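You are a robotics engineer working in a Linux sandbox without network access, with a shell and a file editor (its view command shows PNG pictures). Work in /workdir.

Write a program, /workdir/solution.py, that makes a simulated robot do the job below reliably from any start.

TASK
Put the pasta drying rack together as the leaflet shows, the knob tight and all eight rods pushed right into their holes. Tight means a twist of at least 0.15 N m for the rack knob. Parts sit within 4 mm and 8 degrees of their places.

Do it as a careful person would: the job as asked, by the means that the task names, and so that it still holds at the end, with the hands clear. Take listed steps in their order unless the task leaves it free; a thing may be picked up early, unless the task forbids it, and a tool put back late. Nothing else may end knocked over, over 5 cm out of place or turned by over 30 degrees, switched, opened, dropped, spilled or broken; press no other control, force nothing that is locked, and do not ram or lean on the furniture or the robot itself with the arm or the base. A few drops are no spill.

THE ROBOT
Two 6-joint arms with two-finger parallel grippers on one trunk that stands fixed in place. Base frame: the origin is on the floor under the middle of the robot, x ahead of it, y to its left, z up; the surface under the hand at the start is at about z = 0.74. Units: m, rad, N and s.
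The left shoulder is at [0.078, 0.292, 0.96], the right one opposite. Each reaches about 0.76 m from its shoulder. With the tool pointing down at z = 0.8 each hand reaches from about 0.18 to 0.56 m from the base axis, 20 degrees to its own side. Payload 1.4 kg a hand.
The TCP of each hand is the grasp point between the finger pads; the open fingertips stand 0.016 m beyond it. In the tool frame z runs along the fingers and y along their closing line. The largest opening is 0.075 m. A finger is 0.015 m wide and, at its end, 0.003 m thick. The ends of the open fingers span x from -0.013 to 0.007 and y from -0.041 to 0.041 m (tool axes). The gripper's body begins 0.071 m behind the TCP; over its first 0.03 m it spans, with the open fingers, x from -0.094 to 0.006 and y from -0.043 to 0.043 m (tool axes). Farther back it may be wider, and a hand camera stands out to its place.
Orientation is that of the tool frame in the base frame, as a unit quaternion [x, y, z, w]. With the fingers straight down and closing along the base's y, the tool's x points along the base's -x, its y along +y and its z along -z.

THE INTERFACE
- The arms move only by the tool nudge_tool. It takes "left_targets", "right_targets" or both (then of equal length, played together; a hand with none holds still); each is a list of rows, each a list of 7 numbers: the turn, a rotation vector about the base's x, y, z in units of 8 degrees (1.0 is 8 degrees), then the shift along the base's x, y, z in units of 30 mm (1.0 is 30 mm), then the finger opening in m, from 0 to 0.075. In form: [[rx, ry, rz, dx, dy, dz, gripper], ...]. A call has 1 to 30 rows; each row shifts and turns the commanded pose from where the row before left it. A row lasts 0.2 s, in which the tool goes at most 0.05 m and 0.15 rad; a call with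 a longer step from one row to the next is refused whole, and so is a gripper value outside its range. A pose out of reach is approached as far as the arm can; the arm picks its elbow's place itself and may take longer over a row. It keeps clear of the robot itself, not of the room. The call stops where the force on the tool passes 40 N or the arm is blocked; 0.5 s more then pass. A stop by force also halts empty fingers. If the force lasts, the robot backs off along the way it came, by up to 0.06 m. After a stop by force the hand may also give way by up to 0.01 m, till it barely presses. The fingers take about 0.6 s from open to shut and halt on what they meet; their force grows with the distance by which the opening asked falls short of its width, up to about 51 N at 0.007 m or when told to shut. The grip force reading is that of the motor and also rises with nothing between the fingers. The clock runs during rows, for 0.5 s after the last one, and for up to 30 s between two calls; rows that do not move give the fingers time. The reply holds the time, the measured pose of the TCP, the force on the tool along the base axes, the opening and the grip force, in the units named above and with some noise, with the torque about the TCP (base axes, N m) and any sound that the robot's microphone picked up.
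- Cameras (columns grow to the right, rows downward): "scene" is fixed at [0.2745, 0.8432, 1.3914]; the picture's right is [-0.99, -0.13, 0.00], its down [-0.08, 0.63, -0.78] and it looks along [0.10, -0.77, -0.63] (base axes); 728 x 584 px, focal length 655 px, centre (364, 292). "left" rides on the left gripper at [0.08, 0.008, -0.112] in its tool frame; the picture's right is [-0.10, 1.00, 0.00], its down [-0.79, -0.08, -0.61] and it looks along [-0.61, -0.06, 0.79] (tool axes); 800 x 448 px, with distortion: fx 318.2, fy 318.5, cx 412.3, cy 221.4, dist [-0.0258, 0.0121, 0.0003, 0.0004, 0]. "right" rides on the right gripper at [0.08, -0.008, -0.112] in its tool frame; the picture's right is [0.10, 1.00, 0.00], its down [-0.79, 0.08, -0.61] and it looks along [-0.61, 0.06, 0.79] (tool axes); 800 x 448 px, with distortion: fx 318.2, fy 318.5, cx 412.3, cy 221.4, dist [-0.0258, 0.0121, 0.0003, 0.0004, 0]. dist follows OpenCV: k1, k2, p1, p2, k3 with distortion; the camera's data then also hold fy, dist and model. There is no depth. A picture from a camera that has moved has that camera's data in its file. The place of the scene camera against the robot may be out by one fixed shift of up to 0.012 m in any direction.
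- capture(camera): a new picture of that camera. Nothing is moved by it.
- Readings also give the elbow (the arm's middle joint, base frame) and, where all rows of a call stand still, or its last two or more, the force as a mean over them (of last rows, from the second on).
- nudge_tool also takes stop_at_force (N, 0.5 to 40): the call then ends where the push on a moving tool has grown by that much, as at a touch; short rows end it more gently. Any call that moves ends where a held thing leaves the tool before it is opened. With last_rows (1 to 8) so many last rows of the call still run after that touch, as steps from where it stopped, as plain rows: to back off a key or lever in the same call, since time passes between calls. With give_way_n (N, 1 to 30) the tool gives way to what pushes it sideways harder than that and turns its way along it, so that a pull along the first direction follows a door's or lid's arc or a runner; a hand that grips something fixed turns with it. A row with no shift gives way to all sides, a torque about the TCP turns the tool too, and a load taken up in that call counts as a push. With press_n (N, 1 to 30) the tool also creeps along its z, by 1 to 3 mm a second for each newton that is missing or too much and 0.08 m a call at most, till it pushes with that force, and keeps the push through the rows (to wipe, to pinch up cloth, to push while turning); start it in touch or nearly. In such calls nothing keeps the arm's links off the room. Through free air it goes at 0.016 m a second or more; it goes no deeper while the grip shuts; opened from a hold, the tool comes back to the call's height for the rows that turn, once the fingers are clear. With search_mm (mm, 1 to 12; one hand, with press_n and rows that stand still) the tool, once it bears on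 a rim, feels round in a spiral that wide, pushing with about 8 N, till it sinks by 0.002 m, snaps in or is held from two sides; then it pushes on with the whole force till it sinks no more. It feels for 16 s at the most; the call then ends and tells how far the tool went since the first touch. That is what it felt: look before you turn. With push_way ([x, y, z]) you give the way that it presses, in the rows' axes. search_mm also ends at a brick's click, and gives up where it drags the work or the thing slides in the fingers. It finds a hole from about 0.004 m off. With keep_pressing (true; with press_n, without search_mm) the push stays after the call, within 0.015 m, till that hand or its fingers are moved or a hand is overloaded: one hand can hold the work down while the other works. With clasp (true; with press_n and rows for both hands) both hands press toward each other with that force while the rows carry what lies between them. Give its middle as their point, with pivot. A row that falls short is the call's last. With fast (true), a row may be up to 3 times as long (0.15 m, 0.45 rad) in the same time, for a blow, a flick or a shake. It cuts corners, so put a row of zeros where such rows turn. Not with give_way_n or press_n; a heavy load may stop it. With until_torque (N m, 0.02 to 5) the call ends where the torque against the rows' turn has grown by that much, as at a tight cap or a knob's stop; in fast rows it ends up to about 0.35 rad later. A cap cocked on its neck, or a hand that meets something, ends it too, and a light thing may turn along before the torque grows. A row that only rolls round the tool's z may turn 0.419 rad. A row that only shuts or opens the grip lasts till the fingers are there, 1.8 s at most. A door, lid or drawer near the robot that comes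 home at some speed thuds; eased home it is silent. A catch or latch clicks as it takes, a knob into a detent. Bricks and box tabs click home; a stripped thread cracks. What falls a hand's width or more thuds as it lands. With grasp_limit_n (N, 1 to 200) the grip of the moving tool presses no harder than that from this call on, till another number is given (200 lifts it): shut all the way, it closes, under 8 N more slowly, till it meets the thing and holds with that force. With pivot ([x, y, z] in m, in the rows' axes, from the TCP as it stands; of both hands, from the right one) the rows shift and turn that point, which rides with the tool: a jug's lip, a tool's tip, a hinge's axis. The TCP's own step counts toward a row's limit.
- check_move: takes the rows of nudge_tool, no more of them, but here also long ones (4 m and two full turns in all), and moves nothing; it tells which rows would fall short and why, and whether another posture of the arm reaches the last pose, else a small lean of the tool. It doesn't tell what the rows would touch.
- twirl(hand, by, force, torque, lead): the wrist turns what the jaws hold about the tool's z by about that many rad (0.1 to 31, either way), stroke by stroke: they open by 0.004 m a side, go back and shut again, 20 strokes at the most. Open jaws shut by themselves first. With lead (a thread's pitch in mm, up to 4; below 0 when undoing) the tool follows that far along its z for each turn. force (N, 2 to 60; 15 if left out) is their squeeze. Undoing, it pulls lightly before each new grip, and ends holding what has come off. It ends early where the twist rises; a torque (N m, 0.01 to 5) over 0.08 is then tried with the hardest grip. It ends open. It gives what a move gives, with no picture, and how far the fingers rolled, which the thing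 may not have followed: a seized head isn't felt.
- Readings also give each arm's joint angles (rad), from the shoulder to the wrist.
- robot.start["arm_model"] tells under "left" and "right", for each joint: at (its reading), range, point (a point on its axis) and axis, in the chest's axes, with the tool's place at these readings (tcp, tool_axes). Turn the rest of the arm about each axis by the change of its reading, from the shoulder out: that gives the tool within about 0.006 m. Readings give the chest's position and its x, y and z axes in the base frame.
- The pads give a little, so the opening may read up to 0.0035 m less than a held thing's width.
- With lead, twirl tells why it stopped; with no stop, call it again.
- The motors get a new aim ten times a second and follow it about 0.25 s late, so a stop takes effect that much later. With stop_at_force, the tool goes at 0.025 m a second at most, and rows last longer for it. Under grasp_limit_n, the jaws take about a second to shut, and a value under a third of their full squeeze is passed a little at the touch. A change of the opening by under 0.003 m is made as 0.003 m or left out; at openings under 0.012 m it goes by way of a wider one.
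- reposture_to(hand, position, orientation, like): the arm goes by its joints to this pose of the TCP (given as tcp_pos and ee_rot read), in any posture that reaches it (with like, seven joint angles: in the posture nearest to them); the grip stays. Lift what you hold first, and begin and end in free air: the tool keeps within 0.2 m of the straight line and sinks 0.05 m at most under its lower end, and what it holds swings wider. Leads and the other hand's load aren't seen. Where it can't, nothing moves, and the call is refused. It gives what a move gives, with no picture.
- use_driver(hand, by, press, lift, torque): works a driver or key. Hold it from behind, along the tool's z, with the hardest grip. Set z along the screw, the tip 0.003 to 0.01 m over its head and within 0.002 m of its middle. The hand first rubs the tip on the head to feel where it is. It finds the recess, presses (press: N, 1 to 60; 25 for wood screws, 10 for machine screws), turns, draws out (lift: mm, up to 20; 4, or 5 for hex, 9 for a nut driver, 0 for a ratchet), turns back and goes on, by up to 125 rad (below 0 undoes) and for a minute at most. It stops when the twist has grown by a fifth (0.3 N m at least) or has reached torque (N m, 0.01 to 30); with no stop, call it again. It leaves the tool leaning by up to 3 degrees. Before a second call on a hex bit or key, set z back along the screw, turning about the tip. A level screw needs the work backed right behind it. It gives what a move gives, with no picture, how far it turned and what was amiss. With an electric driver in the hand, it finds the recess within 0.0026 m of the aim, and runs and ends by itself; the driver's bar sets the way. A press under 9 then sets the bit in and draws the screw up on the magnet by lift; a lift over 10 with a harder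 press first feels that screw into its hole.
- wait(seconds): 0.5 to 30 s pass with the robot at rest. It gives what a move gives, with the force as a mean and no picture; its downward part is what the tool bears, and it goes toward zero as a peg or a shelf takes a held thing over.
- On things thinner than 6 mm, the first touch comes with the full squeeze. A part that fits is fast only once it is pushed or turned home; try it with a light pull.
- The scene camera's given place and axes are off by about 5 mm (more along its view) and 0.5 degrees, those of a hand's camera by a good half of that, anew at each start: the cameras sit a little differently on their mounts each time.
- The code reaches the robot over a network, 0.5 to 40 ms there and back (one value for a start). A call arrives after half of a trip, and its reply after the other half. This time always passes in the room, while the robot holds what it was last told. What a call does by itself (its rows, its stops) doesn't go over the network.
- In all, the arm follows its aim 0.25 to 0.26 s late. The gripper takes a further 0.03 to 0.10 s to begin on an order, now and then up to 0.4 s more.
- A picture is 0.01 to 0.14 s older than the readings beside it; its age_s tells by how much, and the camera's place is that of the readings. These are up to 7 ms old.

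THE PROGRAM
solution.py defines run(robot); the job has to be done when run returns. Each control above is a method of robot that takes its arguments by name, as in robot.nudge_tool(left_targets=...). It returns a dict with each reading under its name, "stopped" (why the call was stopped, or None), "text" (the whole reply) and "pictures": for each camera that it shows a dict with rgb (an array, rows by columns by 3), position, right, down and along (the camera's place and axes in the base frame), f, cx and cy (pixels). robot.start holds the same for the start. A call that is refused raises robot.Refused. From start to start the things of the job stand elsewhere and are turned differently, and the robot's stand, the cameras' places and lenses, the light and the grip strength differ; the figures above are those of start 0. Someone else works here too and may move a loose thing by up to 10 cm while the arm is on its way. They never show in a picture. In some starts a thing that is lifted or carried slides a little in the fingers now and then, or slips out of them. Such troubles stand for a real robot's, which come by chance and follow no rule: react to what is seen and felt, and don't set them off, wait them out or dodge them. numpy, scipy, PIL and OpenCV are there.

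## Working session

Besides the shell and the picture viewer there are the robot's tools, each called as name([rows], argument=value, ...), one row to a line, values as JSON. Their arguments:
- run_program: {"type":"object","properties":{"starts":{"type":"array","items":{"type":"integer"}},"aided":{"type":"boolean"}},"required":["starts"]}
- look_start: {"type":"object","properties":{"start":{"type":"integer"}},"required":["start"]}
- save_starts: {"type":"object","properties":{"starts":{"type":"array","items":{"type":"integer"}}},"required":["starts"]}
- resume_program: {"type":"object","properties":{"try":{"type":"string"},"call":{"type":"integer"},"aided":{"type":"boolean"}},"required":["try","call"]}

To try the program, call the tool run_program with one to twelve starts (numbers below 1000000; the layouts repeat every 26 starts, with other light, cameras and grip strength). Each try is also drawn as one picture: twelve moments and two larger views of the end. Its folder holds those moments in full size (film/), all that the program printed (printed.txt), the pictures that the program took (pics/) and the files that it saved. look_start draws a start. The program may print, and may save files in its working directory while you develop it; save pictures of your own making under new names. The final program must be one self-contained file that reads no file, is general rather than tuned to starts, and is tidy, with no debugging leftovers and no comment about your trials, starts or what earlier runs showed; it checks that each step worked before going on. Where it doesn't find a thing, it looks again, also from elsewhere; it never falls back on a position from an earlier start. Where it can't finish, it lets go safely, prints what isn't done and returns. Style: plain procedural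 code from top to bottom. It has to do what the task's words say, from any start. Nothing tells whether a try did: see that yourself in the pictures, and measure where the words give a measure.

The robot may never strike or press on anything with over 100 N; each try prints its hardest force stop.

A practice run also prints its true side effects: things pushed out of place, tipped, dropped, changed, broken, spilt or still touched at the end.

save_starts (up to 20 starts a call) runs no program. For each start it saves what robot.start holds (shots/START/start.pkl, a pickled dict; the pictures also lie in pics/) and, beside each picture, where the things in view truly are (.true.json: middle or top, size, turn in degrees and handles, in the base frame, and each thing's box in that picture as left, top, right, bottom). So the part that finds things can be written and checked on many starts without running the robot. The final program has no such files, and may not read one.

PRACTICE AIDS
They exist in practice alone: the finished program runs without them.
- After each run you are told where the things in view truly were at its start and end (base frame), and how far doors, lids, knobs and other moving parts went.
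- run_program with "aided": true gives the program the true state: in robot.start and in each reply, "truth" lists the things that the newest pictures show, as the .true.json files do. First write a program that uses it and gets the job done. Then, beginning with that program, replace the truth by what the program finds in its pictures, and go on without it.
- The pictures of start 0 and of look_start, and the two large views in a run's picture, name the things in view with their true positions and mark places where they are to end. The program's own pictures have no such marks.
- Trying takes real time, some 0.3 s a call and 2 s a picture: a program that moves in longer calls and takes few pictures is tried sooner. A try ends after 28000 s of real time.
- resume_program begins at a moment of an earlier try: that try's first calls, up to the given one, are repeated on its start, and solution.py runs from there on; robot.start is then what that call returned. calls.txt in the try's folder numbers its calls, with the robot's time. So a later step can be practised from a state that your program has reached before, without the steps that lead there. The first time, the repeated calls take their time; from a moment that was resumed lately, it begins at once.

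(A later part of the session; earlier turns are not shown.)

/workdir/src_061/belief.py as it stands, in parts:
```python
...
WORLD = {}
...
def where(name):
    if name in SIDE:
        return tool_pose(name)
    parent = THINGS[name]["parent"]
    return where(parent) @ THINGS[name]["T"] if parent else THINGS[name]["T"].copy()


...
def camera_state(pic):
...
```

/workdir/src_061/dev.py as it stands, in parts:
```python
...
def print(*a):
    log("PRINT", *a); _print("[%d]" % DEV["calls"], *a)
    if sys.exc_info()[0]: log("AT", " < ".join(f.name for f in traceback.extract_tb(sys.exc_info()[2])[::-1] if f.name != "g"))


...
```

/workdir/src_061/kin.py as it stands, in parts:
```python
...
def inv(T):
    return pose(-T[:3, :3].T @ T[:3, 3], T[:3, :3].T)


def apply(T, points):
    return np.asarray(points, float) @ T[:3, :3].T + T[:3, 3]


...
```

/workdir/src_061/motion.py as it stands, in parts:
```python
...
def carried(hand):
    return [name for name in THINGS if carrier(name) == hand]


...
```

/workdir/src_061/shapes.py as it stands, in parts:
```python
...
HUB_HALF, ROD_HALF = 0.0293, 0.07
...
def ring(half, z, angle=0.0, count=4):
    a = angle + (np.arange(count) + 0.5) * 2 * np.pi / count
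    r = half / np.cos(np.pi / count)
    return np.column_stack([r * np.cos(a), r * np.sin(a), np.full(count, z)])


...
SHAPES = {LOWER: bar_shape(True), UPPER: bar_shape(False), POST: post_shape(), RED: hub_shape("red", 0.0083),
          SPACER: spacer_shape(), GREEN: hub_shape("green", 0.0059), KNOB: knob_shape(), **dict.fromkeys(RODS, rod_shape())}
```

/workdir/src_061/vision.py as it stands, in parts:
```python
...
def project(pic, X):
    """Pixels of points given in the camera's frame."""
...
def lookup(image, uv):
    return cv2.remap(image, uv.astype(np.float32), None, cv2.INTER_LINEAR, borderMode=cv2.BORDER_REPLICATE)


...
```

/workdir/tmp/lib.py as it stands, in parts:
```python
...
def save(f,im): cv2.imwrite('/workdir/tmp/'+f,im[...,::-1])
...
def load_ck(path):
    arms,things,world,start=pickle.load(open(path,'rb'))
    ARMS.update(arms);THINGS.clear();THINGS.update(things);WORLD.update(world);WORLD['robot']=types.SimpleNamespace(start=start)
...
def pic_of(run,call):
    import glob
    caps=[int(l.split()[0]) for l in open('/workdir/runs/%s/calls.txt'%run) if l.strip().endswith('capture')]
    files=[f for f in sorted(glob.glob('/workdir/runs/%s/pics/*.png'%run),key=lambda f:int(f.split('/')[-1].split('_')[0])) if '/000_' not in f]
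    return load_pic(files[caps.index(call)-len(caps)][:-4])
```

run_program(starts=[328,329,333,334,335,336,337,338,339,340,341,342], aided=true)

```text
start 328: the program ran to its end; ended at 1025 s after 680 calls; force stops 0; side effects: none; picture: runs/061_start328/film.png
truly, at the start (base frame, m): lower foot bar middle [0.593, 0.043, 0.754], turned 102.0 degrees; upper foot bar middle [0.485, 0.029, 0.754], turned -77.0 degrees; rack post middle [0.412, 0.236, 0.753], turned -85.0 degrees; red hub middle [0.36, -0.18, 0.752], turned 100.0 degrees; white spacer middle [0.516, -0.193, 0.757], turned 5.0 degrees; green hub middle [0.654, -0.308, 0.752], turned -74.0 degrees; drying rod middle [0.384, 0.341, 0.759], turned -56.0 degrees; drying rod middle [0.419, 0.365, 0.759], turned -56.0 degrees; drying rod middle [0.454, 0.389, 0.759], turned -56.0 degrees; drying rod middle [0.489, 0.412, 0.759], turned -56.0 degrees; drying rod middle [0.346, -0.379, 0.759], turned -73.0 degrees; drying rod middle [0.386, -0.366, 0.759], turned -73.0 degrees; drying rod middle [0.427, -0.354, 0.759], turned -73.0 degrees; drying rod middle [0.468, -0.342, 0.759], turned -73.0 degrees; rack knob middle [0.516, -0.129, 0.756], turned -74.0 degrees; rod rest middle [0.407, -0.36, 0.75], turned -73.0 degrees
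truly, at the end (base frame, m): lower foot bar middle [0.4, 0.01, 0.754], turned -43.0 degrees; upper foot bar middle [0.4, 0.01, 0.754], turned 48.0 degrees; rack post middle [0.4, 0.01, 0.876], turned -43.0 degrees; red hub middle [0.4, 0.01, 0.93], turned 137.0 degrees; white spacer middle [0.4, 0.01, 0.959], turned 137.0 degrees; green hub middle [0.4, 0.01, 0.988], turned 2.0 degrees; drying rod middle [0.345, -0.049, 0.926], turned 48.0 degrees; drying rod middle [0.46, -0.045, 0.926], turned 137.0 degrees; drying rod middle [0.481, 0.012, 0.984], turned -178.0 degrees; drying rod middle [0.398, 0.091, 0.984], turned -88.0 degrees; drying rod middle [0.455, 0.07, 0.926], turned -132.0 degrees; drying rod middle [0.34, 0.065, 0.926], turned -43.0 degrees; drying rod middle [0.319, 0.007, 0.984], turned 2.0 degrees; drying rod middle [0.402, -0.071, 0.984], turned 92.0 degrees; rack knob middle [0.4, 0.01, 1.016], turned -10.0 degrees; rod rest middle [0.406, -0.36, 0.75], turned -73.0 degrees
[678] The rack is together, its knob tight and its eight rods home.

start 329: the program ran to its end; ended at 1039 s after 693 calls; force stops 0; side effects: none; picture: runs/061_start329/film.png
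truly, at the start (base frame, m): lower foot bar middle [0.443, -0.143, 0.754], turned -164.0 degrees; upper foot bar middle [0.276, -0.059, 0.754], turned 91.0 degrees; rack post middle [0.461, 0.118, 0.753], turned -80.0 degrees; red hub middle [0.335, -0.281, 0.752], turned -11.0 degrees; white spacer middle [0.592, -0.363, 0.757], turned -1.0 degrees; green hub middle [0.402, -0.029, 0.752], turned -64.0 degrees; drying rod middle [0.424, 0.301, 0.759], turned -104.0 degrees; drying rod middle [0.465, 0.291, 0.759], turned -104.0 degrees; drying rod middle [0.506, 0.28, 0.759], turned -104.0 degrees; drying rod middle [0.547, 0.27, 0.759], turned -104.0 degrees; drying rod middle [0.355, -0.426, 0.759], turned -105.0 degrees; drying rod middle [0.396, -0.437, 0.759], turned -105.0 degrees; drying rod middle [0.437, -0.448, 0.759], turned -105.0 degrees; drying rod middle [0.477, -0.46, 0.759], turned -105.0 degrees; rack knob middle [0.563, -0.25, 0.756], turned 68.0 degrees; rod rest middle [0.416, -0.443, 0.75], turned -105.0 degrees
truly, at the end (base frame, m): lower foot bar middle [0.407, -0.012, 0.754], turned -43.0 degrees; upper foot bar middle [0.407, -0.012, 0.754], turned -133.0 degrees; rack post middle [0.407, -0.012, 0.876], turned -43.0 degrees; red hub middle [0.407, -0.012, 0.93], turned 47.0 degrees; white spacer middle [0.406, -0.012, 0.959], turned 137.0 degrees; green hub middle [0.406, -0.012, 0.988], turned 92.0 degrees; drying rod middle [0.35, -0.071, 0.926], turned -134.0 degrees; drying rod middle [0.487, -0.009, 0.984], turned 3.0 degrees; drying rod middle [0.465, -0.069, 0.926], turned -44.0 degrees; drying rod middle [0.402, 0.069, 0.984], turned -87.0 degrees; drying rod middle [0.462, 0.047, 0.926], turned -133.0 degrees; drying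 rod middle [0.348, 0.044, 0.926], turned -43.0 degrees; drying rod middle [0.325, -0.016, 0.984], turned 2.0 degrees; drying rod middle [0.41, -0.093, 0.984], turned 92.0 degrees; rack knob middle [0.407, -0.012, 1.016], turned 121.0 degrees; rod rest middle [0.413, -0.442, 0.75], turned -105.0 degrees
[432] Setback: the rack has not turned as it should
[691] The rack is together, its knob tight and its eight rods home.

start 333: the program ran to its end; ended at 950 s after 637 calls; force stops 0; side effects: none; picture: runs/061_start333/film.png
truly, at the start (base frame, m): lower foot bar middle [0.559, 0.014, 0.754], turned -90.0 degrees; upper foot bar middle [0.407, 0.003, 0.754], turned 64.0 degrees; rack post middle [0.454, 0.198, 0.753], turned -105.0 degrees; red hub middle [0.357, -0.196, 0.752], turned -24.0 degrees; white spacer middle [0.66, 0.084, 0.757], turned -107.0 degrees; green hub middle [0.7, -0.081, 0.752], turned 46.0 degrees; drying rod middle [0.473, 0.38, 0.759], turned -75.0 degrees; drying rod middle [0.513, 0.39, 0.759], turned -75.0 degrees; drying rod middle [0.555, 0.401, 0.759], turned -75.0 degrees; drying rod middle [0.595, 0.412, 0.759], turned -75.0 degrees; drying rod middle [0.465, -0.252, 0.759], turned -122.0 degrees; drying rod middle [0.501, -0.275, 0.759], turned -122.0 degrees; drying rod middle [0.537, -0.298, 0.759], turned -122.0 degrees; drying rod middle [0.572, -0.32, 0.759], turned -122.0 degrees; rack knob middle [0.674, -0.178, 0.756], turned 117.0 degrees; rod rest middle [0.534, 0.396, 0.75], turned -75.0 degrees
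truly, at the end (base frame, m): lower foot bar middle [0.409, 0.011, 0.754], turned -43.0 degrees; upper foot bar middle [0.409, 0.011, 0.754], turned -132.0 degrees; rack post middle [0.409, 0.011, 0.876], turned -43.0 degrees; red hub middle [0.409, 0.01, 0.93], turned 47.0 degrees; white spacer middle [0.409, 0.01, 0.959], turned -43.0 degrees; green hub middle [0.408, 0.01, 0.988], turned 91.0 degrees; drying rod middle [0.353, -0.049, 0.926], turned 47.0 degrees; drying rod middle [0.468, -0.045, 0.926], turned 137.0 degrees; drying rod middle [0.489, 0.011, 0.984], turned -180.0 degrees; drying rod middle [0.407, 0.091, 0.984], turned -89.0 degrees; drying rod middle [0.465, 0.069, 0.926], turned 46.0 degrees; drying rod middle [0.35, 0.065, 0.926], turned 137.0 degrees; drying rod middle [0.327, 0.008, 0.984], turned -178.0 degrees; drying rod middle [0.41, -0.071, 0.984], turned -89.0 degrees; rack knob middle [0.409, 0.011, 1.016], turned -156.0 degrees; rod rest middle [0.532, 0.396, 0.75], turned -76.0 degrees
[635] The rack is together, its knob tight and its eight rods home.

start 334: the program ran to its end; ended at 1212 s after 652 calls; force stops 0; side effects: none; picture: runs/061_start334/film.png
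truly, at the start (base frame, m): lower foot bar middle [0.382, -0.125, 0.754], turned -91.0 degrees; upper foot bar middle [0.297, -0.181, 0.754], turned -92.0 degrees; rack post middle [0.419, 0.08, 0.753], turned -81.0 degrees; red hub middle [0.473, -0.2, 0.752], turned -154.0 degrees; white spacer middle [0.576, -0.396, 0.757], turned 179.0 degrees; green hub middle [0.385, -0.323, 0.752], turned 129.0 degrees; drying rod middle [0.367, 0.28, 0.759], turned -86.0 degrees; drying rod middle [0.409, 0.282, 0.759], turned -86.0 degrees; drying rod middle [0.452, 0.285, 0.759], turned -86.0 degrees; drying rod middle [0.494, 0.287, 0.759], turned -86.0 degrees; drying rod middle [0.304, -0.507, 0.759], turned -64.0 degrees; drying rod middle [0.342, -0.489, 0.759], turned -64.0 degrees; drying rod middle [0.381, -0.47, 0.759], turned -64.0 degrees; drying rod middle [0.418, -0.452, 0.759], turned -64.0 degrees; rack knob middle [0.568, -0.326, 0.756], turned -90.0 degrees; rod rest middle [0.361, -0.479, 0.75], turned -64.0 degrees
truly, at the end (base frame, m): lower foot bar middle [0.392, -0.006, 0.754], turned 56.0 degrees; upper foot bar middle [0.392, -0.006, 0.754], turned -34.0 degrees; rack post middle [0.392, -0.006, 0.876], turned -35.0 degrees; red hub middle [0.392, -0.006, 0.93], turned -35.0 degrees; white spacer middle [0.392, -0.007, 0.959], turned -36.0 degrees; green hub middle [0.392, -0.007, 0.988], turned -170.0 degrees; drying rod middle [0.344, -0.072, 0.926], turned 54.0 degrees; drying rod middle [0.458, -0.054, 0.926], turned 144.0 degrees; drying rod middle [0.472, 0.006, 0.984], turned -171.0 degrees; drying rod middle [0.378, 0.073, 0.984], turned -80.0 degrees; drying rod middle [0.439, 0.06, 0.926], turned -125.0 degrees; drying rod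 middle [0.325, 0.04, 0.926], turned -35.0 degrees; drying rod middle [0.312, -0.021, 0.984], turned 10.0 degrees; drying rod middle [0.405, -0.087, 0.984], turned 99.0 degrees; rack knob middle [0.392, -0.006, 1.016], turned 4.0 degrees; rod rest middle [0.361, -0.48, 0.75], turned -65.0 degrees
[650] The rack is together, its knob tight and its eight rods home.

start 335: the program ran to its end; ended at 1028 s after 683 calls; force stops 0; side effects: none; picture: runs/061_start335/film.png
truly, at the start (base frame, m): lower foot bar middle [0.476, -0.009, 0.754], turned 37.0 degrees; upper foot bar middle [0.306, -0.054, 0.754], turned -95.0 degrees; rack post middle [0.48, 0.116, 0.753], turned -92.0 degrees; red hub middle [0.512, -0.173, 0.752], turned -165.0 degrees; white spacer middle [0.618, -0.109, 0.757], turned 164.0 degrees; green hub middle [0.397, -0.149, 0.752], turned -100.0 degrees; drying rod middle [0.318, 0.307, 0.759], turned -88.0 degrees; drying rod middle [0.36, 0.308, 0.759], turned -88.0 degrees; drying rod middle [0.403, 0.309, 0.759], turned -88.0 degrees; drying rod middle [0.445, 0.311, 0.759], turned -88.0 degrees; drying rod middle [0.357, -0.437, 0.759], turned -69.0 degrees; drying rod middle [0.396, -0.422, 0.759], turned -69.0 degrees; drying rod middle [0.436, -0.407, 0.759], turned -69.0 degrees; drying rod middle [0.475, -0.392, 0.759], turned -69.0 degrees; rack knob middle [0.615, -0.216, 0.756], turned 69.0 degrees; rod rest middle [0.382, 0.309, 0.75], turned -88.0 degrees
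truly, at the end (base frame, m): lower foot bar middle [0.395, -0.007, 0.754], turned 137.0 degrees; upper foot bar middle [0.395, -0.007, 0.754], turned -133.0 degrees; rack post middle [0.395, -0.007, 0.876], turned -43.0 degrees; red hub middle [0.395, -0.007, 0.93], turned -43.0 degrees; white spacer middle [0.395, -0.007, 0.959], turned -43.0 degrees; green hub middle [0.395, -0.007, 0.988], turned 2.0 degrees; drying rod middle [0.393, 0.074, 0.984], turned 91.0 degrees; drying rod middle [0.476, -0.005, 0.984], turned 2.0 degrees; drying rod middle [0.339, -0.065, 0.926], turned -134.0 degrees; drying rod middle [0.454, -0.063, 0.926], turned 136.0 degrees; drying rod middle [0.451, 0.052, 0.926], turned -133.0 degrees; drying rod middle [0.336, 0.048, 0.926], turned -43.0 degrees; drying rod middle [0.314, -0.009, 0.984], turned 1.0 degrees; drying rod middle [0.398, -0.088, 0.984], turned 92.0 degrees; rack knob middle [0.395, -0.007, 1.016], turned 143.0 degrees; rod rest middle [0.416, -0.414, 0.75], turned -69.0 degrees
[15] Setback: the upper foot bar is not where it was
[681] The rack is together, its knob tight and its eight rods home.

start 336: the program ran to its end; ended at 1031 s after 675 calls; force stops 0; side effects: none; picture: runs/061_start336/film.png
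truly, at the start (base frame, m): lower foot bar middle [0.528, -0.076, 0.754], turned -94.0 degrees; upper foot bar middle [0.374, -0.028, 0.754], turned 77.0 degrees; rack post middle [0.541, 0.159, 0.753], turned -94.0 degrees; red hub middle [0.694, -0.395, 0.752], turned -115.0 degrees; white spacer middle [0.487, 0.076, 0.757], turned -6.0 degrees; green hub middle [0.647, -0.06, 0.752], turned 20.0 degrees; drying rod middle [0.471, 0.331, 0.759], turned -107.0 degrees; drying rod middle [0.511, 0.319, 0.759], turned -107.0 degrees; drying rod middle [0.552, 0.307, 0.759], turned -107.0 degrees; drying rod middle [0.593, 0.295, 0.759], turned -107.0 degrees; drying rod middle [0.397, -0.317, 0.759], turned -89.0 degrees; drying rod middle [0.439, -0.317, 0.759], turned -89.0 degrees; drying rod middle [0.482, -0.316, 0.759], turned -89.0 degrees; drying rod middle [0.524, -0.316, 0.759], turned -89.0 degrees; rack knob middle [0.673, -0.21, 0.756], turned -159.0 degrees; rod rest middle [0.461, -0.316, 0.75], turned -89.0 degrees
truly, at the end (base frame, m): lower foot bar middle [0.43, 0.001, 0.754], turned -44.0 degrees; upper foot bar middle [0.43, 0.001, 0.754], turned -134.0 degrees; rack post middle [0.43, 0.001, 0.876], turned -45.0 degrees; red hub middle [0.43, 0.001, 0.93], turned 44.0 degrees; white spacer middle [0.43, 0.001, 0.959], turned 44.0 degrees; green hub middle [0.43, 0.001, 0.988], turned 89.0 degrees; drying rod middle [0.373, -0.056, 0.926], turned -135.0 degrees; drying rod middle [0.488, -0.056, 0.926], turned -45.0 degrees; drying rod middle [0.511, 0.0, 0.984], turned -1.0 degrees; drying rod middle [0.431, 0.082, 0.984], turned 89.0 degrees; drying rod middle [0.488, 0.059, 0.926], turned -135.0 degrees; drying rod middle [0.373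, 0.058, 0.926], turned -45.0 degrees; drying rod middle [0.349, 0.002, 0.984], turned -1.0 degrees; drying rod middle [0.429, -0.08, 0.984], turned 89.0 degrees; rack knob middle [0.43, 0.001, 1.016], turned -75.0 degrees; rod rest middle [0.457, -0.316, 0.75], turned -89.0 degrees
[673] The rack is together, its knob tight and its eight rods home.

start 337: the program ran to its end; ended at 1002 s after 687 calls; force stops 0; side effects: none; picture: runs/061_start337/film.png
truly, at the start (base frame, m): lower foot bar middle [0.424, 0.06, 0.754], turned 105.0 degrees; upper foot bar middle [0.316, 0.084, 0.754], turned -84.0 degrees; rack post middle [0.436, 0.281, 0.753], turned -100.0 degrees; red hub middle [0.312, -0.103, 0.752], turned -165.0 degrees; white spacer middle [0.521, -0.074, 0.757], turned 42.0 degrees; green hub middle [0.583, 0.09, 0.752], turned -125.0 degrees; drying rod middle [0.351, 0.465, 0.759], turned -80.0 degrees; drying rod middle [0.392, 0.471, 0.759], turned -80.0 degrees; drying rod middle [0.434, 0.479, 0.759], turned -80.0 degrees; drying rod middle [0.476, 0.486, 0.759], turned -80.0 degrees; drying rod middle [0.354, -0.225, 0.759], turned -94.0 degrees; drying rod middle [0.396, -0.228, 0.759], turned -94.0 degrees; drying rod middle [0.439, -0.231, 0.759], turned -94.0 degrees; drying rod middle [0.481, -0.234, 0.759], turned -94.0 degrees; rack knob middle [0.554, -0.164, 0.756], turned -89.0 degrees; rod rest middle [0.417, -0.23, 0.75], turned -94.0 degrees
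truly, at the end (base frame, m): lower foot bar middle [0.423, 0.043, 0.754], turned -44.0 degrees; upper foot bar middle [0.423, 0.043, 0.754], turned 47.0 degrees; rack post middle [0.423, 0.043, 0.876], turned -44.0 degrees; red hub middle [0.423, 0.043, 0.93], turned -45.0 degrees; white spacer middle [0.423, 0.043, 0.959], turned 45.0 degrees; green hub middle [0.423, 0.043, 0.988], turned 1.0 degrees; drying rod middle [0.365, -0.014, 0.926], turned -135.0 degrees; drying rod middle [0.48, -0.014, 0.926], turned -45.0 degrees; drying rod middle [0.504, 0.044, 0.984], turned 0.0 degrees; drying rod middle [0.423, 0.124, 0.984], turned 90.0 degrees; drying rod middle [0.479, 0.102, 0.926], turned 46.0 degrees; drying rod middle [0.365, 0.1, 0.926], turned 136.0 degrees; drying rod middle [0.342, 0.043, 0.984], turned -180.0 degrees; drying rod middle [0.423, -0.038, 0.984], turned -90.0 degrees; rack knob middle [0.423, 0.043, 1.016], turned 27.0 degrees; rod rest middle [0.408, 0.474, 0.75], turned -81.0 degrees
[466] Setback: the hub shows where a rod's tip should be
[685] The rack is together, its knob tight and its eight rods home.

start 338: the program ran to its end; ended at 993 s after 661 calls; force stops 0; side effects: none; picture: runs/061_start338/film.png
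truly, at the start (base frame, m): lower foot bar middle [0.451, 0.032, 0.754], turned -89.0 degrees; upper foot bar middle [0.254, -0.001, 0.754], turned 103.0 degrees; rack post middle [0.493, 0.236, 0.753], turned -76.0 degrees; red hub middle [0.571, 0.059, 0.752], turned -180.0 degrees; white spacer middle [0.557, -0.266, 0.757], turned 160.0 degrees; green hub middle [0.369, 0.117, 0.752], turned 152.0 degrees; drying rod middle [0.384, 0.4, 0.759], turned -77.0 degrees; drying rod middle [0.425, 0.41, 0.759], turned -77.0 degrees; drying rod middle [0.466, 0.42, 0.759], turned -77.0 degrees; drying rod middle [0.507, 0.429, 0.759], turned -77.0 degrees; drying rod middle [0.336, -0.217, 0.759], turned -86.0 degrees; drying rod middle [0.378, -0.214, 0.759], turned -86.0 degrees; drying rod middle [0.421, -0.211, 0.759], turned -86.0 degrees; drying rod middle [0.463, -0.209, 0.759], turned -86.0 degrees; rack knob middle [0.573, -0.055, 0.756], turned -94.0 degrees; rod rest middle [0.4, -0.213, 0.75], turned -86.0 degrees
truly, at the end (base frame, m): lower foot bar middle [0.381, 0.003, 0.754], turned -134.0 degrees; upper foot bar middle [0.381, 0.003, 0.754], turned 137.0 degrees; rack post middle [0.381, 0.003, 0.876], turned -44.0 degrees; red hub middle [0.381, 0.003, 0.93], turned -134.0 degrees; white spacer middle [0.381, 0.003, 0.959], turned -44.0 degrees; green hub middle [0.381, 0.003, 0.988], turned 1.0 degrees; drying rod middle [0.323, -0.054, 0.926], turned -135.0 degrees; drying rod middle [0.439, -0.054, 0.926], turned 136.0 degrees; drying rod middle [0.462, 0.005, 0.984], turned 1.0 degrees; drying rod middle [0.38, 0.084, 0.984], turned 91.0 degrees; drying rod middle [0.437, 0.061, 0.926], turned 46.0 degrees; drying rod middle [0.323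, 0.06, 0.926], turned 135.0 degrees; drying rod middle [0.3, 0.002, 0.984], turned -179.0 degrees; rack knob middle [0.381, 0.003, 1.016], turned -29.0 degrees; rod rest middle [0.442, 0.414, 0.75], turned -77.0 degrees; rod rest middle [0.396, -0.213, 0.75], turned -86.0 degrees
[659] The rack is together, its knob tight and its eight rods home.

start 339: the program ran to its end; ended at 986 s after 667 calls; force stops 0; side effects: none; picture: runs/061_start339/film.png
truly, at the start (base frame, m): lower foot bar middle [0.412, 0.089, 0.754], turned 94.0 degrees; upper foot bar middle [0.327, 0.03, 0.754], turned -90.0 degrees; rack post middle [0.388, 0.266, 0.753], turned -91.0 degrees; red hub middle [0.292, -0.14, 0.752], turned 172.0 degrees; white spacer middle [0.505, -0.027, 0.757], turned 60.0 degrees; green hub middle [0.548, -0.142, 0.752], turned -143.0 degrees; drying rod middle [0.299, 0.436, 0.759], turned -124.0 degrees; drying rod middle [0.334, 0.412, 0.759], turned -124.0 degrees; drying rod middle [0.369, 0.388, 0.759], turned -124.0 degrees; drying rod middle [0.404, 0.364, 0.759], turned -124.0 degrees; drying rod middle [0.29, -0.281, 0.759], turned -94.0 degrees; drying rod middle [0.332, -0.284, 0.759], turned -94.0 degrees; drying rod middle [0.375, -0.286, 0.759], turned -94.0 degrees; drying rod middle [0.417, -0.289, 0.759], turned -94.0 degrees; rack knob middle [0.641, -0.115, 0.756], turned 172.0 degrees; rod rest middle [0.353, -0.285, 0.75], turned -94.0 degrees
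truly, at the end (base frame, m): lower foot bar middle [0.392, -0.01, 0.754], turned 136.0 degrees; upper foot bar middle [0.392, -0.01, 0.754], turned 46.0 degrees; rack post middle [0.392, -0.009, 0.876], turned -44.0 degrees; red hub middle [0.392, -0.009, 0.93], turned -44.0 degrees; white spacer middle [0.392, -0.01, 0.959], turned 136.0 degrees; green hub middle [0.392, -0.01, 0.988], turned -89.0 degrees; drying rod middle [0.335, -0.067, 0.926], turned -135.0 degrees; drying rod middle [0.45, -0.066, 0.926], turned -44.0 degrees; drying rod middle [0.473, -0.008, 0.984], turned 1.0 degrees; drying rod middle [0.392, 0.072, 0.984], turned 90.0 degrees; drying rod middle [0.311, -0.011, 0.984], turned -179.0 degrees; drying rod middle [0.449, 0.049, 0.926], turned 46.0 degrees; drying rod middle [0.334, 0.047, 0.926], turned 135.0 degrees; drying rod middle [0.394, -0.091, 0.984], turned -88.0 degrees; rack knob middle [0.392, -0.009, 1.016], turned -133.0 degrees; rod rest middle [0.349, 0.401, 0.75], turned -124.0 degrees
[76] Setback: the rack post is not where it was
[665] The rack is together, its knob tight and its eight rods home.

start 340: the program ran to its end; ended at 1021 s after 668 calls; force stops 0; side effects: none; picture: runs/061_start340/film.png
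truly, at the start (base frame, m): lower foot bar middle [0.445, 0.007, 0.754], turned 61.0 degrees; upper foot bar middle [0.32, -0.129, 0.754], turned -96.0 degrees; rack post middle [0.488, 0.188, 0.753], turned -96.0 degrees; red hub middle [0.597, -0.168, 0.752], turned -103.0 degrees; white spacer middle [0.4, -0.234, 0.757], turned 22.0 degrees; green hub middle [0.586, -0.06, 0.752], turned -176.0 degrees; drying rod middle [0.346, 0.4, 0.759], turned -112.0 degrees; drying rod middle [0.385, 0.384, 0.759], turned -112.0 degrees; drying rod middle [0.424, 0.368, 0.759], turned -112.0 degrees; drying rod middle [0.463, 0.352, 0.759], turned -112.0 degrees; drying rod middle [0.357, -0.386, 0.759], turned -77.0 degrees; drying rod middle [0.398, -0.376, 0.759], turned -77.0 degrees; drying rod middle [0.44, -0.367, 0.759], turned -77.0 degrees; drying rod middle [0.481, -0.357, 0.759], turned -77.0 degrees; rack knob middle [0.645, -0.238, 0.756], turned 5.0 degrees; rod rest middle [0.419, -0.371, 0.75], turned -77.0 degrees
truly, at the end (base frame, m): lower foot bar middle [0.411, 0.008, 0.754], turned 46.0 degrees; upper foot bar middle [0.412, 0.008, 0.754], turned -43.0 degrees; rack post middle [0.412, 0.008, 0.876], turned -44.0 degrees; red hub middle [0.412, 0.008, 0.93], turned 45.0 degrees; white spacer middle [0.412, 0.008, 0.959], turned 135.0 degrees; green hub middle [0.412, 0.008, 0.988], turned -90.0 degrees; drying rod middle [0.354, -0.049, 0.926], turned -135.0 degrees; drying rod middle [0.469, -0.05, 0.926], turned -45.0 degrees; drying rod middle [0.493, 0.009, 0.984], turned 1.0 degrees; drying rod middle [0.412, 0.089, 0.984], turned 90.0 degrees; drying rod middle [0.47, 0.065, 0.926], turned -136.0 degrees; drying rod middle [0.355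, 0.066, 0.926], turned -46.0 degrees; drying rod middle [0.331, 0.008, 0.984], turned -1.0 degrees; drying rod middle [0.413, -0.073, 0.984], turned 91.0 degrees; rack knob middle [0.412, 0.008, 1.016], turned 89.0 degrees; rod rest middle [0.406, 0.375, 0.75], turned -112.0 degrees
[666] The rack is together, its knob tight and its eight rods home.

start 341: the program ran to its end; ended at 973 s after 666 calls; force stops 0; side effects: none; picture: runs/061_start341/film.png
truly, at the start (base frame, m): lower foot bar middle [0.5, 0.038, 0.754], turned -6.0 degrees; upper foot bar middle [0.325, -0.072, 0.754], turned 82.0 degrees; rack post middle [0.536, 0.122, 0.753], turned -95.0 degrees; red hub middle [0.468, -0.213, 0.752], turned -93.0 degrees; white spacer middle [0.695, -0.236, 0.757], turned 167.0 degrees; green hub middle [0.613, -0.061, 0.752], turned -156.0 degrees; drying rod middle [0.39, 0.345, 0.759], turned -100.0 degrees; drying rod middle [0.431, 0.337, 0.759], turned -100.0 degrees; drying rod middle [0.473, 0.33, 0.759], turned -100.0 degrees; drying rod middle [0.515, 0.323, 0.759], turned -100.0 degrees; drying rod middle [0.434, -0.408, 0.759], turned -122.0 degrees; drying rod middle [0.47, -0.43, 0.759], turned -122.0 degrees; drying rod middle [0.506, -0.453, 0.759], turned -122.0 degrees; drying rod middle [0.542, -0.475, 0.759], turned -122.0 degrees; rack knob middle [0.538, -0.243, 0.756], turned -18.0 degrees; rod rest middle [0.452, 0.334, 0.75], turned -100.0 degrees
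truly, at the end (base frame, m): lower foot bar middle [0.452, -0.001, 0.754], turned 136.0 degrees; upper foot bar middle [0.452, -0.001, 0.754], turned -133.0 degrees; rack post middle [0.452, -0.001, 0.876], turned -44.0 degrees; red hub middle [0.452, -0.001, 0.93], turned 46.0 degrees; white spacer middle [0.452, -0.001, 0.959], turned -45.0 degrees; green hub middle [0.453, -0.001, 0.988], turned -90.0 degrees; drying rod middle [0.396, -0.059, 0.926], turned -134.0 degrees; drying rod middle [0.51, -0.057, 0.926], turned -44.0 degrees; drying rod middle [0.534, -0.001, 0.984], turned 0.0 degrees; drying rod middle [0.452, 0.08, 0.984], turned 90.0 degrees; drying rod middle [0.508, 0.058, 0.926], turned 46.0 degrees; drying rod middle [0.394, 0.056, 0.926], turned 136.0 degrees; drying rod middle [0.372, -0.001, 0.984], turned -180.0 degrees; drying rod middle [0.452, -0.082, 0.984], turned -90.0 degrees; rack knob middle [0.452, -0.001, 1.016], turned 60.0 degrees; rod rest middle [0.45, 0.334, 0.75], turned -100.0 degrees
[664] The rack is together, its knob tight and its eight rods home.

start 342: the program ran to its end; ended at 1029 s after 691 calls; force stops 0; side effects: none; picture: runs/061_start342/film.png
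truly, at the start (base frame, m): lower foot bar middle [0.507, -0.07, 0.754], turned -83.0 degrees; upper foot bar middle [0.367, -0.021, 0.754], turned -91.0 degrees; rack post middle [0.456, 0.168, 0.753], turned -76.0 degrees; red hub middle [0.494, -0.268, 0.752], turned -145.0 degrees; white spacer middle [0.692, -0.365, 0.757], turned 123.0 degrees; green hub middle [0.616, 0.0, 0.752], turned 20.0 degrees; drying rod middle [0.446, 0.339, 0.759], turned -101.0 degrees; drying rod middle [0.487, 0.331, 0.759], turned -101.0 degrees; drying rod middle [0.529, 0.322, 0.759], turned -101.0 degrees; drying rod middle [0.57, 0.314, 0.759], turned -101.0 degrees; drying rod middle [0.367, -0.448, 0.759], turned -81.0 degrees; drying rod middle [0.408, -0.441, 0.759], turned -81.0 degrees; drying rod middle [0.45, -0.434, 0.759], turned -81.0 degrees; drying rod middle [0.492, -0.428, 0.759], turned -81.0 degrees; rack knob middle [0.579, -0.146, 0.756], turned 156.0 degrees; rod rest middle [0.429, -0.438, 0.75], turned -81.0 degrees
truly, at the end (base frame, m): lower foot bar middle [0.428, 0.016, 0.754], turned -43.0 degrees; upper foot bar middle [0.428, 0.016, 0.754], turned -132.0 degrees; rack post middle [0.428, 0.016, 0.876], turned -44.0 degrees; red hub middle [0.427, 0.016, 0.93], turned 46.0 degrees; white spacer middle [0.427, 0.016, 0.959], turned -134.0 degrees; green hub middle [0.428, 0.016, 0.988], turned -179.0 degrees; drying rod middle [0.372, -0.043, 0.926], turned -133.0 degrees; drying rod middle [0.486, -0.04, 0.926], turned -44.0 degrees; drying rod middle [0.508, 0.017, 0.984], turned 0.0 degrees; drying rod middle [0.427, 0.097, 0.984], turned -90.0 degrees; drying rod middle [0.483, 0.075, 0.926], turned -133.0 degrees; drying rod middle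 [0.368, 0.072, 0.926], turned -43.0 degrees; drying rod middle [0.346, 0.015, 0.984], turned 0.0 degrees; drying rod middle [0.429, -0.065, 0.985], turned 91.0 degrees; rack knob middle [0.428, 0.016, 1.016], turned -130.0 degrees; rod rest middle [0.426, -0.438, 0.75], turned -81.0 degrees
[689] The rack is together, its knob tight and its eight rods home.
```

```bash
cd /workdir; grep "ROD " runs/061_start338/log.txt | tail -8 | cut -c1-150; ls runs/060_start328/ck | grep -v _m | head -12 | tr '\n' ' '; ls runs/060_start329/ck | grep -v _m | head -22| tr '\n' ' '; echo; awk -F'[][ ]' '$2>=420 && $2<=440' runs/061_start329/log.txt | cut -c1-260
```

```text
      ROD g+091 lat -0.5 sag 2.7 out +0.0 true -0.4 +0 r 81.0
      ROD g-179 lat +0.1 sag 4.0 out +0.6 true -0.4 +0 r 81.0
      ROD g-089 lat +0.1 sag 2.8 out +0.0 true -0.4 +0 r 81.0
      ROD g+001 lat +0.1 sag 3.7 out +0.6 true +0.6 +0 r 81.0
      ROD r+046 lat +0.1 sag 3.5 out +0.1 true +0.0 +0 r 80.6
      ROD r+136 lat -0.1 sag 4.0 out +0.1 true -0.7 -1 r 81.3
      ROD r-134 lat -0.6 sag 3.7 out -0.0 true -2.1 -1 r 81.3
      ROD r-044 lat -0.2 sag 3.7 out +0.1 true -0.7 +0 r 81.3
011.pkl 028.pkl 038.pkl 046.pkl 055.pkl 059.pkl 068.pkl 072.pkl 122.pkl 173.pkl 224.pkl 011.pkl 025.pkl 033.pkl 041.pkl 050.pkl 069.pkl 087.pkl 095.pkl 136.pkl 147.pkl 167.pkl 176.pkl 207.pkl 210.pkl 213.pkl 216.pkl 219.pkl 222.pkl 
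[420 639s|1283]   see left r8 0.83/1.4 RE 0.93/1.5 GR 0.95/0.9 PO 0.82/1.2 SP 0.84/1.0 UP 0.88/1.4 LO 0.98/1.4 | 
[421 639s|1284]   see right r4 0.81/1.2 RE 0.78/1.1 GR 0.86/0.8 PO 0.76/1.0 SP 0.84/0.9 UP 0.90/1.1 LO 0.98/1.1 | 
[421 639s|1284]   check_rods r8 18.6 off 3.1 (true r 81.0 z -3) | r4 18.9 off 3.3 (true r 81.0 z -3)
[421 639s|1284] STEP
[422 639s|1287]   see scene LO 0.98/0.3 UP 0.96/0.3 r1 0.85/0.1 r2 0.86/0.1 r3 0.86/0.0 r5 0.68/0.0 | 
[422 639s|1287]   see scene  | 
[422 639s|1287] TURN_RACK 1.5998352616208356
[423 644s|1290] TAKE_HOLD right KN [ 0. -0.  2.] [-103.4   95.5   46.4]
[425 646s|1293]   see right KN 0.96/0.9 GR 0.94/0.8 SP 0.84/0.8 RE 0.95/0.5 r6 0.76/1.0 | 
[428 650s|1297]   grip right 30.0
[429 656s|1324]   move right miss [-1.   5.9 -2.5] F[0.9, -0.5, 0.5] M0.12 w30.0 | 
[430 657s|1326]   grip right 51.0
[432 659s|1328]   see right GR 0.27/7.6 RE 0.19/7.6 KN 0.98/7.7 SP 0.30/7.6 | 
[432 659s|1331]   relocate_rack (np.False_, 11, '[398.9 -16.4 754.1] [ -0.    0.  -88.8]')
[432 659s|1331] PRINT Setback: the rack has not turned as it should
[432 659s|1331] AT turn_rack < work_on_rods < next_step < next_step < work
[432 659s|1331] GET_CLEAR
[433 659s|1334]   see left LO 0.14/1.0 UP 0.56/1.0 r5 0.64/1.1 r6 0.89/1.0 r7 0.89/1.0 | 
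[433 659s|1337]   relocate_rack (np.False_, 9, '[399.  -16.4 754.1] [ -0.    0.  -88.8]')
[433 659s|1337]   see left  | 
[434 659s|1340]   see right RE 0.92/0.7 SP 0.82/0.7 GR 0.82/0.8 KN 0.96/1.1 | 
[434 659s|1340]   see right  | 
[434 659s|1340] STEP
[435 659s|1342]   see scene LO 0.94/1.0 UP 0.87/1.0 PO 0.79/0.5 RE 0.89/0.4 GR 0.95/0.3 KN 0.81/0.3 r1 0.86/0.1 r2 0.88/0.1 r3 0.85/0.0 r4 0.81/1.1 r5 0.72/0.1 r6 0.89/0.1 r7 0.90/0.1 r8 0.67/1.5 | 
[435 659s|1342]   see scene  | 
[435 659s|1342] TURN_RACK 0.43477819278546903
[436 669s|1346] TAKE_HOLD left KN [-0. -0.  2.] [-51.9 123.4  23.3]
[438 673s|1350]   see left KN 0.98/0.5 GR 0.91/0.5 SP 0.84/0.6 RE 0.97/0.6 r8 0.49/0.6 | 
```

```bash
cd /workdir; awk -F'[][ ]' '$2>=455 && $2<=480' runs/061_start337/log.txt | cut -c1-240; sed -n 325,400p src/task.py
```

```text
[455 676s|1331]   see right r3 0.90/0.2 r2 0.84/0.2 r1 0.88/0.2 UP 0.84/0.6 | 
[460 681s|1337]   grip right 8.4
[462 682s|1340]   see right r3 0.82/0.3 r2 0.86/0.5 r1 0.82/0.5 UP 0.93/0.6 | 
[462 682s|1340] STEP
[463 682s|1342]   see scene GR 0.85/0.1 KN 0.93/0.0 r1 0.90/0.0 r2 0.90/0.0 r5 0.87/0.1 r6 0.84/0.1 r8 0.90/0.2 | 
[463 682s|1342]   see scene  | 
[463 682s|1342] PUSH_PAIR
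[464 687s|1348]   move left miss [1.1 1.7 2.1] F[-2.7, 1.5, -0.4] M0.04 w8.4 | r7 [  1.9  -1.8 -26.8]
[465 687s|1350]   see left r7 0.81/0.2 PO 0.80/1.0 r4 0.90/0.7 r8 0.58/1.3 UP 0.98/1.0 | r7 [  1.2  -2.6 -26.2]
[466 687s|1354]   see left r7 0.84/0.4 PO 0.81/0.1 LO 0.99/0.1 UP 0.98/0.1 r4 0.90/0.2 r8 0.50/0.2 | r7 [  0.4  -2.5 -26.5]
[466 687s|1354] PRINT Setback: the hub shows where a rod's tip should be
[466 687s|1354] AT sight_tip < push_pair < work_on_rods < next_step < next_step < work
[466 687s|1354] GET_CLEAR
[467 687s|1356]   see left LO 0.99/0.0 UP 0.98/0.0 PO 0.81/0.0 r4 0.90/0.1 r8 0.44/0.0 | r7 [  0.4  -2.6 -26.5]
[467 687s|1356]   see left  | r7 [  0.4  -2.6 -26.5]
[468 687s|1358]   see right UP 0.88/0.1 r1 0.85/0.1 r2 0.87/0.1 | r7 [  0.4  -2.5 -26.5]
[468 687s|1358]   see right  | r7 [  0.4  -2.5 -26.5]
[468 687s|1358] STEP
[469 687s|1359]   see scene LO 0.95/0.2 UP 0.90/0.2 PO 0.82/0.2 r5 0.86/0.1 r6 0.84/0.0 | r7 [  0.4  -2.6 -26.5]
[469 687s|1359]   see scene  | r7 [  0.4  -2.6 -26.5]
[469 687s|1359] MOVE_ASIDE r7
[469 687s|1393] SET_DOWN r7 [401.1 203.3 745. ] [-127.3    0.   127.3]
[470 708s|1416]   move right miss [-1.1  3.3  0.5] F[0.0, 0.1, -1.3] M0.04 w8.6 | r7 [  0.7  -3.  -25.6]
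[472 711s|1424]   see left r7 0.86/0.5 PO 0.86/0.9 LO 0.97/1.0 UP 0.96/1.0 | 
[474 714s|1428]   move left miss [ 4.3 -1.4  7.2] F[-2.5, 1.8, 8.4] M-0.01 w8.4 | 
[475 715s|1430]   grip left 29.3
[477 716s|1433]   see left r7 0.89/4.8 PO 0.85/0.2 LO 0.96/0.3 UP 0.95/0.3 | 
[477 716s|1433] STEP
[478 716s|1434]   see scene UP 0.96/0.1 RE 0.89/0.5 GR 0.93/0.6 KN 0.93/0.7 r1 0.90/0.0 r2 0.90/0.0 r5 0.89/0.1 r6 0.85/0.0 r7 0.87/0.1 r8 0.89/0.8 | 
[478 716s|1434]   see scene  | 
[478 716s|1434] PICK r7 
[478 716s|1435] TAKE_HOLD left r7 [-14.2   0.  -27.4] [ 0. 70.  0.]
[480 719s|1438]   see left r7 0.90/0.3 PO 0.85/0.5 LO 0.97/0.5 UP 0.94/0.5 | 
    """Takes hold of a rod that sits in its hole."""
    rod = WORLD["holes"][hole]
    relabel(rod, where(rod) @ pose(R=rx(np.pi * (where(rod)[:3, 2] @ hole_pose(hole, 0)[:3, 2] < 0))))
    job = rod_job(rod, hand)
    costs, poses = grasp_costs(hand, rod, where(rod) @ symmetries(rod)[:36], job["way"] / 2, job["boxes"])
    best = np.argmin(costs + grasps(rod)[1])
    relabel(rod, poses[best])
    take_hold(hand, rod, grasps(rod)[0][best])
    take_over(hand, rod)
    del WORLD["holes"][hole]
    WORLD["home"] = WORLD["home"] - {hole}
    return rod


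def sight_tip(rod, hole):
    """Measures a held rod's tip and the hole ahead of it, which show between the fingers; returns how well the rack agrees with the picture."""
    pic, hub = picture(carrier(rod)), hole[0]
    agreed = max(check_hold(rod, [hub, POST, LOWER, UPPER], [pic]))
    mouth, T = mouth_of(hole), where(rod)
    if agreed > AGREES and tip_in(rod, hole)[2] < 0.001:
        C = inv(camera_state(pic)[0])
        face = project(pic, apply(C @ mouth, ring(0.009, 0, count=24)))[None]
        end = project(pic, apply(C @ T, np.vstack([ring(0.002, ROD_HALF - back) for back in np.arange(0.003, 0.022, 0.002)])))[None]
        if lookup(pic["maps"][SHAPES[hub]["colour"]], end).mean() > 0.1:
            THINGS[rod]["askew"] = True
            raise Setback("the hub shows where a rod's tip should be")
        colour, light = pic["maps"]["loose " + SHAPES[hub]["colour"]], np.log(pic["smooth"] + 4).mean(2)
        light -= np.average(lookup(light, face), weights=lookup(colour, face) + 1e-6)
        dark = ramp(light, -0.25, -0.85)
        paint = colour * (1 - dark)
        wood = cv2.dilate(pic["maps"]["loose wood"] * ramp(light, -0.2, 0.3), np.ones((3, 3))) * (1 - dark - paint)
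        loosen(hub, [0.0004, 0.0004, 0.0002, 0, 0, 0.015])
        measure_arc(pic, hub, apply(mouth, 0.001 * UP), mouth[:3, 2], dark, paint)
        measure_arc(pic, rod, apply(T, (ROD_HALF - 0.001) * UP), T[:3, 2], wood, dark + paint)
    return agreed


def push_pair():
    """Pushes two rods into opposite holes at once, so that each holds the rack against the other. Later tries aim a little to one side."""
    pair, aside = WORLD["pair"], dict.fromkeys(SIDE, np.zeros(2))

    def aim(hand, depth):
        T = hole_pose(pair[hand], depth) @ pose([*aside[hand] * (depth < 0.005), 0])
        return tool_for(rods[hand], nearest_turn(rods[hand], T))

    def depth_of(hand):
        return tip_in(rods[hand], pair[hand])[2]

    def look_at_tips(hands):
        if max(sight_tip(rods[hand], pair[hand]) for hand in hands) < AGREES:
            raise Setback("the rack is not where it was")

    def push(force):
        paths = {hand: reached(hand, [aim(hand, depth_of(hand) + 0.001)] * 3) for hand in SIDE}
        follow(paths, False, {hand: np.append(force * hole_pose(pair[hand], 0)[:3, 2], np.zeros(3)) for hand in SIDE})

    rods = {hand: carried(hand)[0] for hand in SIDE if carried(hand)}
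    outside = list(rods)
    shake_rack(0.002, 0.003)
    for hand in outside:
        carry(rods[hand], rod_job(rods[hand], hand), [pair[hand][0], POST])
        sight_tip(rods[hand], pair[hand])
    rods.update({hand: retake_rod(hand, pair[hand]) for hand in SIDE if hand not in outside})
    for attempt in range(6):
        if outside:
            aside.update({hand: WORLD["chance"].uniform(-1, 1, 2) * 0.0015 * (attempt + WORLD["failures"] > 1) for hand in outside})
            follow({hand: straight_rows(hand, aim(hand, -0.007), 0.2) for hand in outside}, not attempt)
            shake_rack(0.001 * attempt, 0.002 + 0.003 * attempt)
            for _ in range(2):
                look_at_tips(outside)
                settle({hand: (aim(hand, -0.005), apply(THINGS[rods[hand]]["T"], ROD_HALF * UP),
                               allowing(0.0005, 0.0015, 0.02, hole_pose(pair[hand], 0)[:3, 2])) for hand in outside})
            for depth in (0.004, 0.01):
                follow({hand: straight_rows(hand, aim(hand, depth), 0.1) for hand in outside}, False)
        for force in (2, 4, 6, 8, 9, 2):
            push(force)
```

```bash
cd /workdir; cat > tmp/t62.py <<'EOF'
exec(open('/workdir/tmp/lib.py').read())
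R='061_start337'
load_ck(f'/workdir/runs/{R}/ck/466_m.pkl'); pic=pic_of(R,466)
rod=carried('left')[0]; T=where(rod); C=inv(camera_state(pic)[0]); hub=WORLD['pair']['left'][0]
end = project(pic, apply(C @ T, np.vstack([ring(0.002, ROD_HALF - back) for back in np.arange(0.003, 0.022, 0.002)])))[None]
print(hub,lookup(pic["maps"][SHAPES[hub]["colour"]], end).round(1))
im=cv2.resize(pic['rgb'],None,fx=4,fy=4,interpolation=cv2.INTER_CUBIC)
for u,v in end[0]: cv2.circle(im,(int((u+.5)*4),int((v+.5)*4)),1,(0,255,255),-1)
u,v=(end[0].mean(0)*4).astype(int)
m=cv2.resize((pic['maps'][SHAPES[hub]['colour']]*255).astype(np.uint8),None,fx=4,fy=4)
save('a.png',np.hstack([im[v-250:v+250,u-250:u+250],np.dstack([m]*3)[v-250:v+250,u-250:u+250]]))
EOF
python3 tmp/t62.py; grep -n "STEP" runs/061_start334/log.txt | awk '{print $1,$2}' | tr '\n' ' '
```

```text
red hub [[0.  0.9 1.  0.  0.  1.  1.  0.  0.  0.9 1.  0.  0.  0.4 0.2 0.  0.  0.  0.  0.  0.  0.  0.  0.  0.  0.  0.  0.  0.  0.  0.  0.  0.  0.  0.  0.  0.  0.  0.  0. ]]
32:[16 40s|112] 46:[34 73s|162] 54:[44 93s|196] 63:[52 108s|234] 72:[63 131s|270] 108:[92 166s|351] 117:[101 190s|384] 151:[131 230s|472] 160:[140 249s|498] 191:[165 285s|581] 200:[176 307s|609] 225:[197 340s|681] 234:[208 363s|711] 259:[229 389s|770] 268:[238 410s|793] 286:[252 434s|838] 358:[341 679s|1359] 368:[352 706s|1421] 376:[361 729s|1455] 384:[371 751s|1495] 424:[399 796s|1598] 434:[410 824s|1647] 442:[419 848s|1685] 450:[429 869s|1724] 484:[455 905s|1804] 494:[466 929s|1836] 502:[475 949s|1860] 510:[484 966s|1883] 546:[512 997s|1942] 556:[525 1021s|1993] 564:[536 1040s|2014] 572:[547 1057s|2042] 618:[575 1089s|2106] 661:[619 1158s|2163] 690:[644 1197s|2199] 
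```

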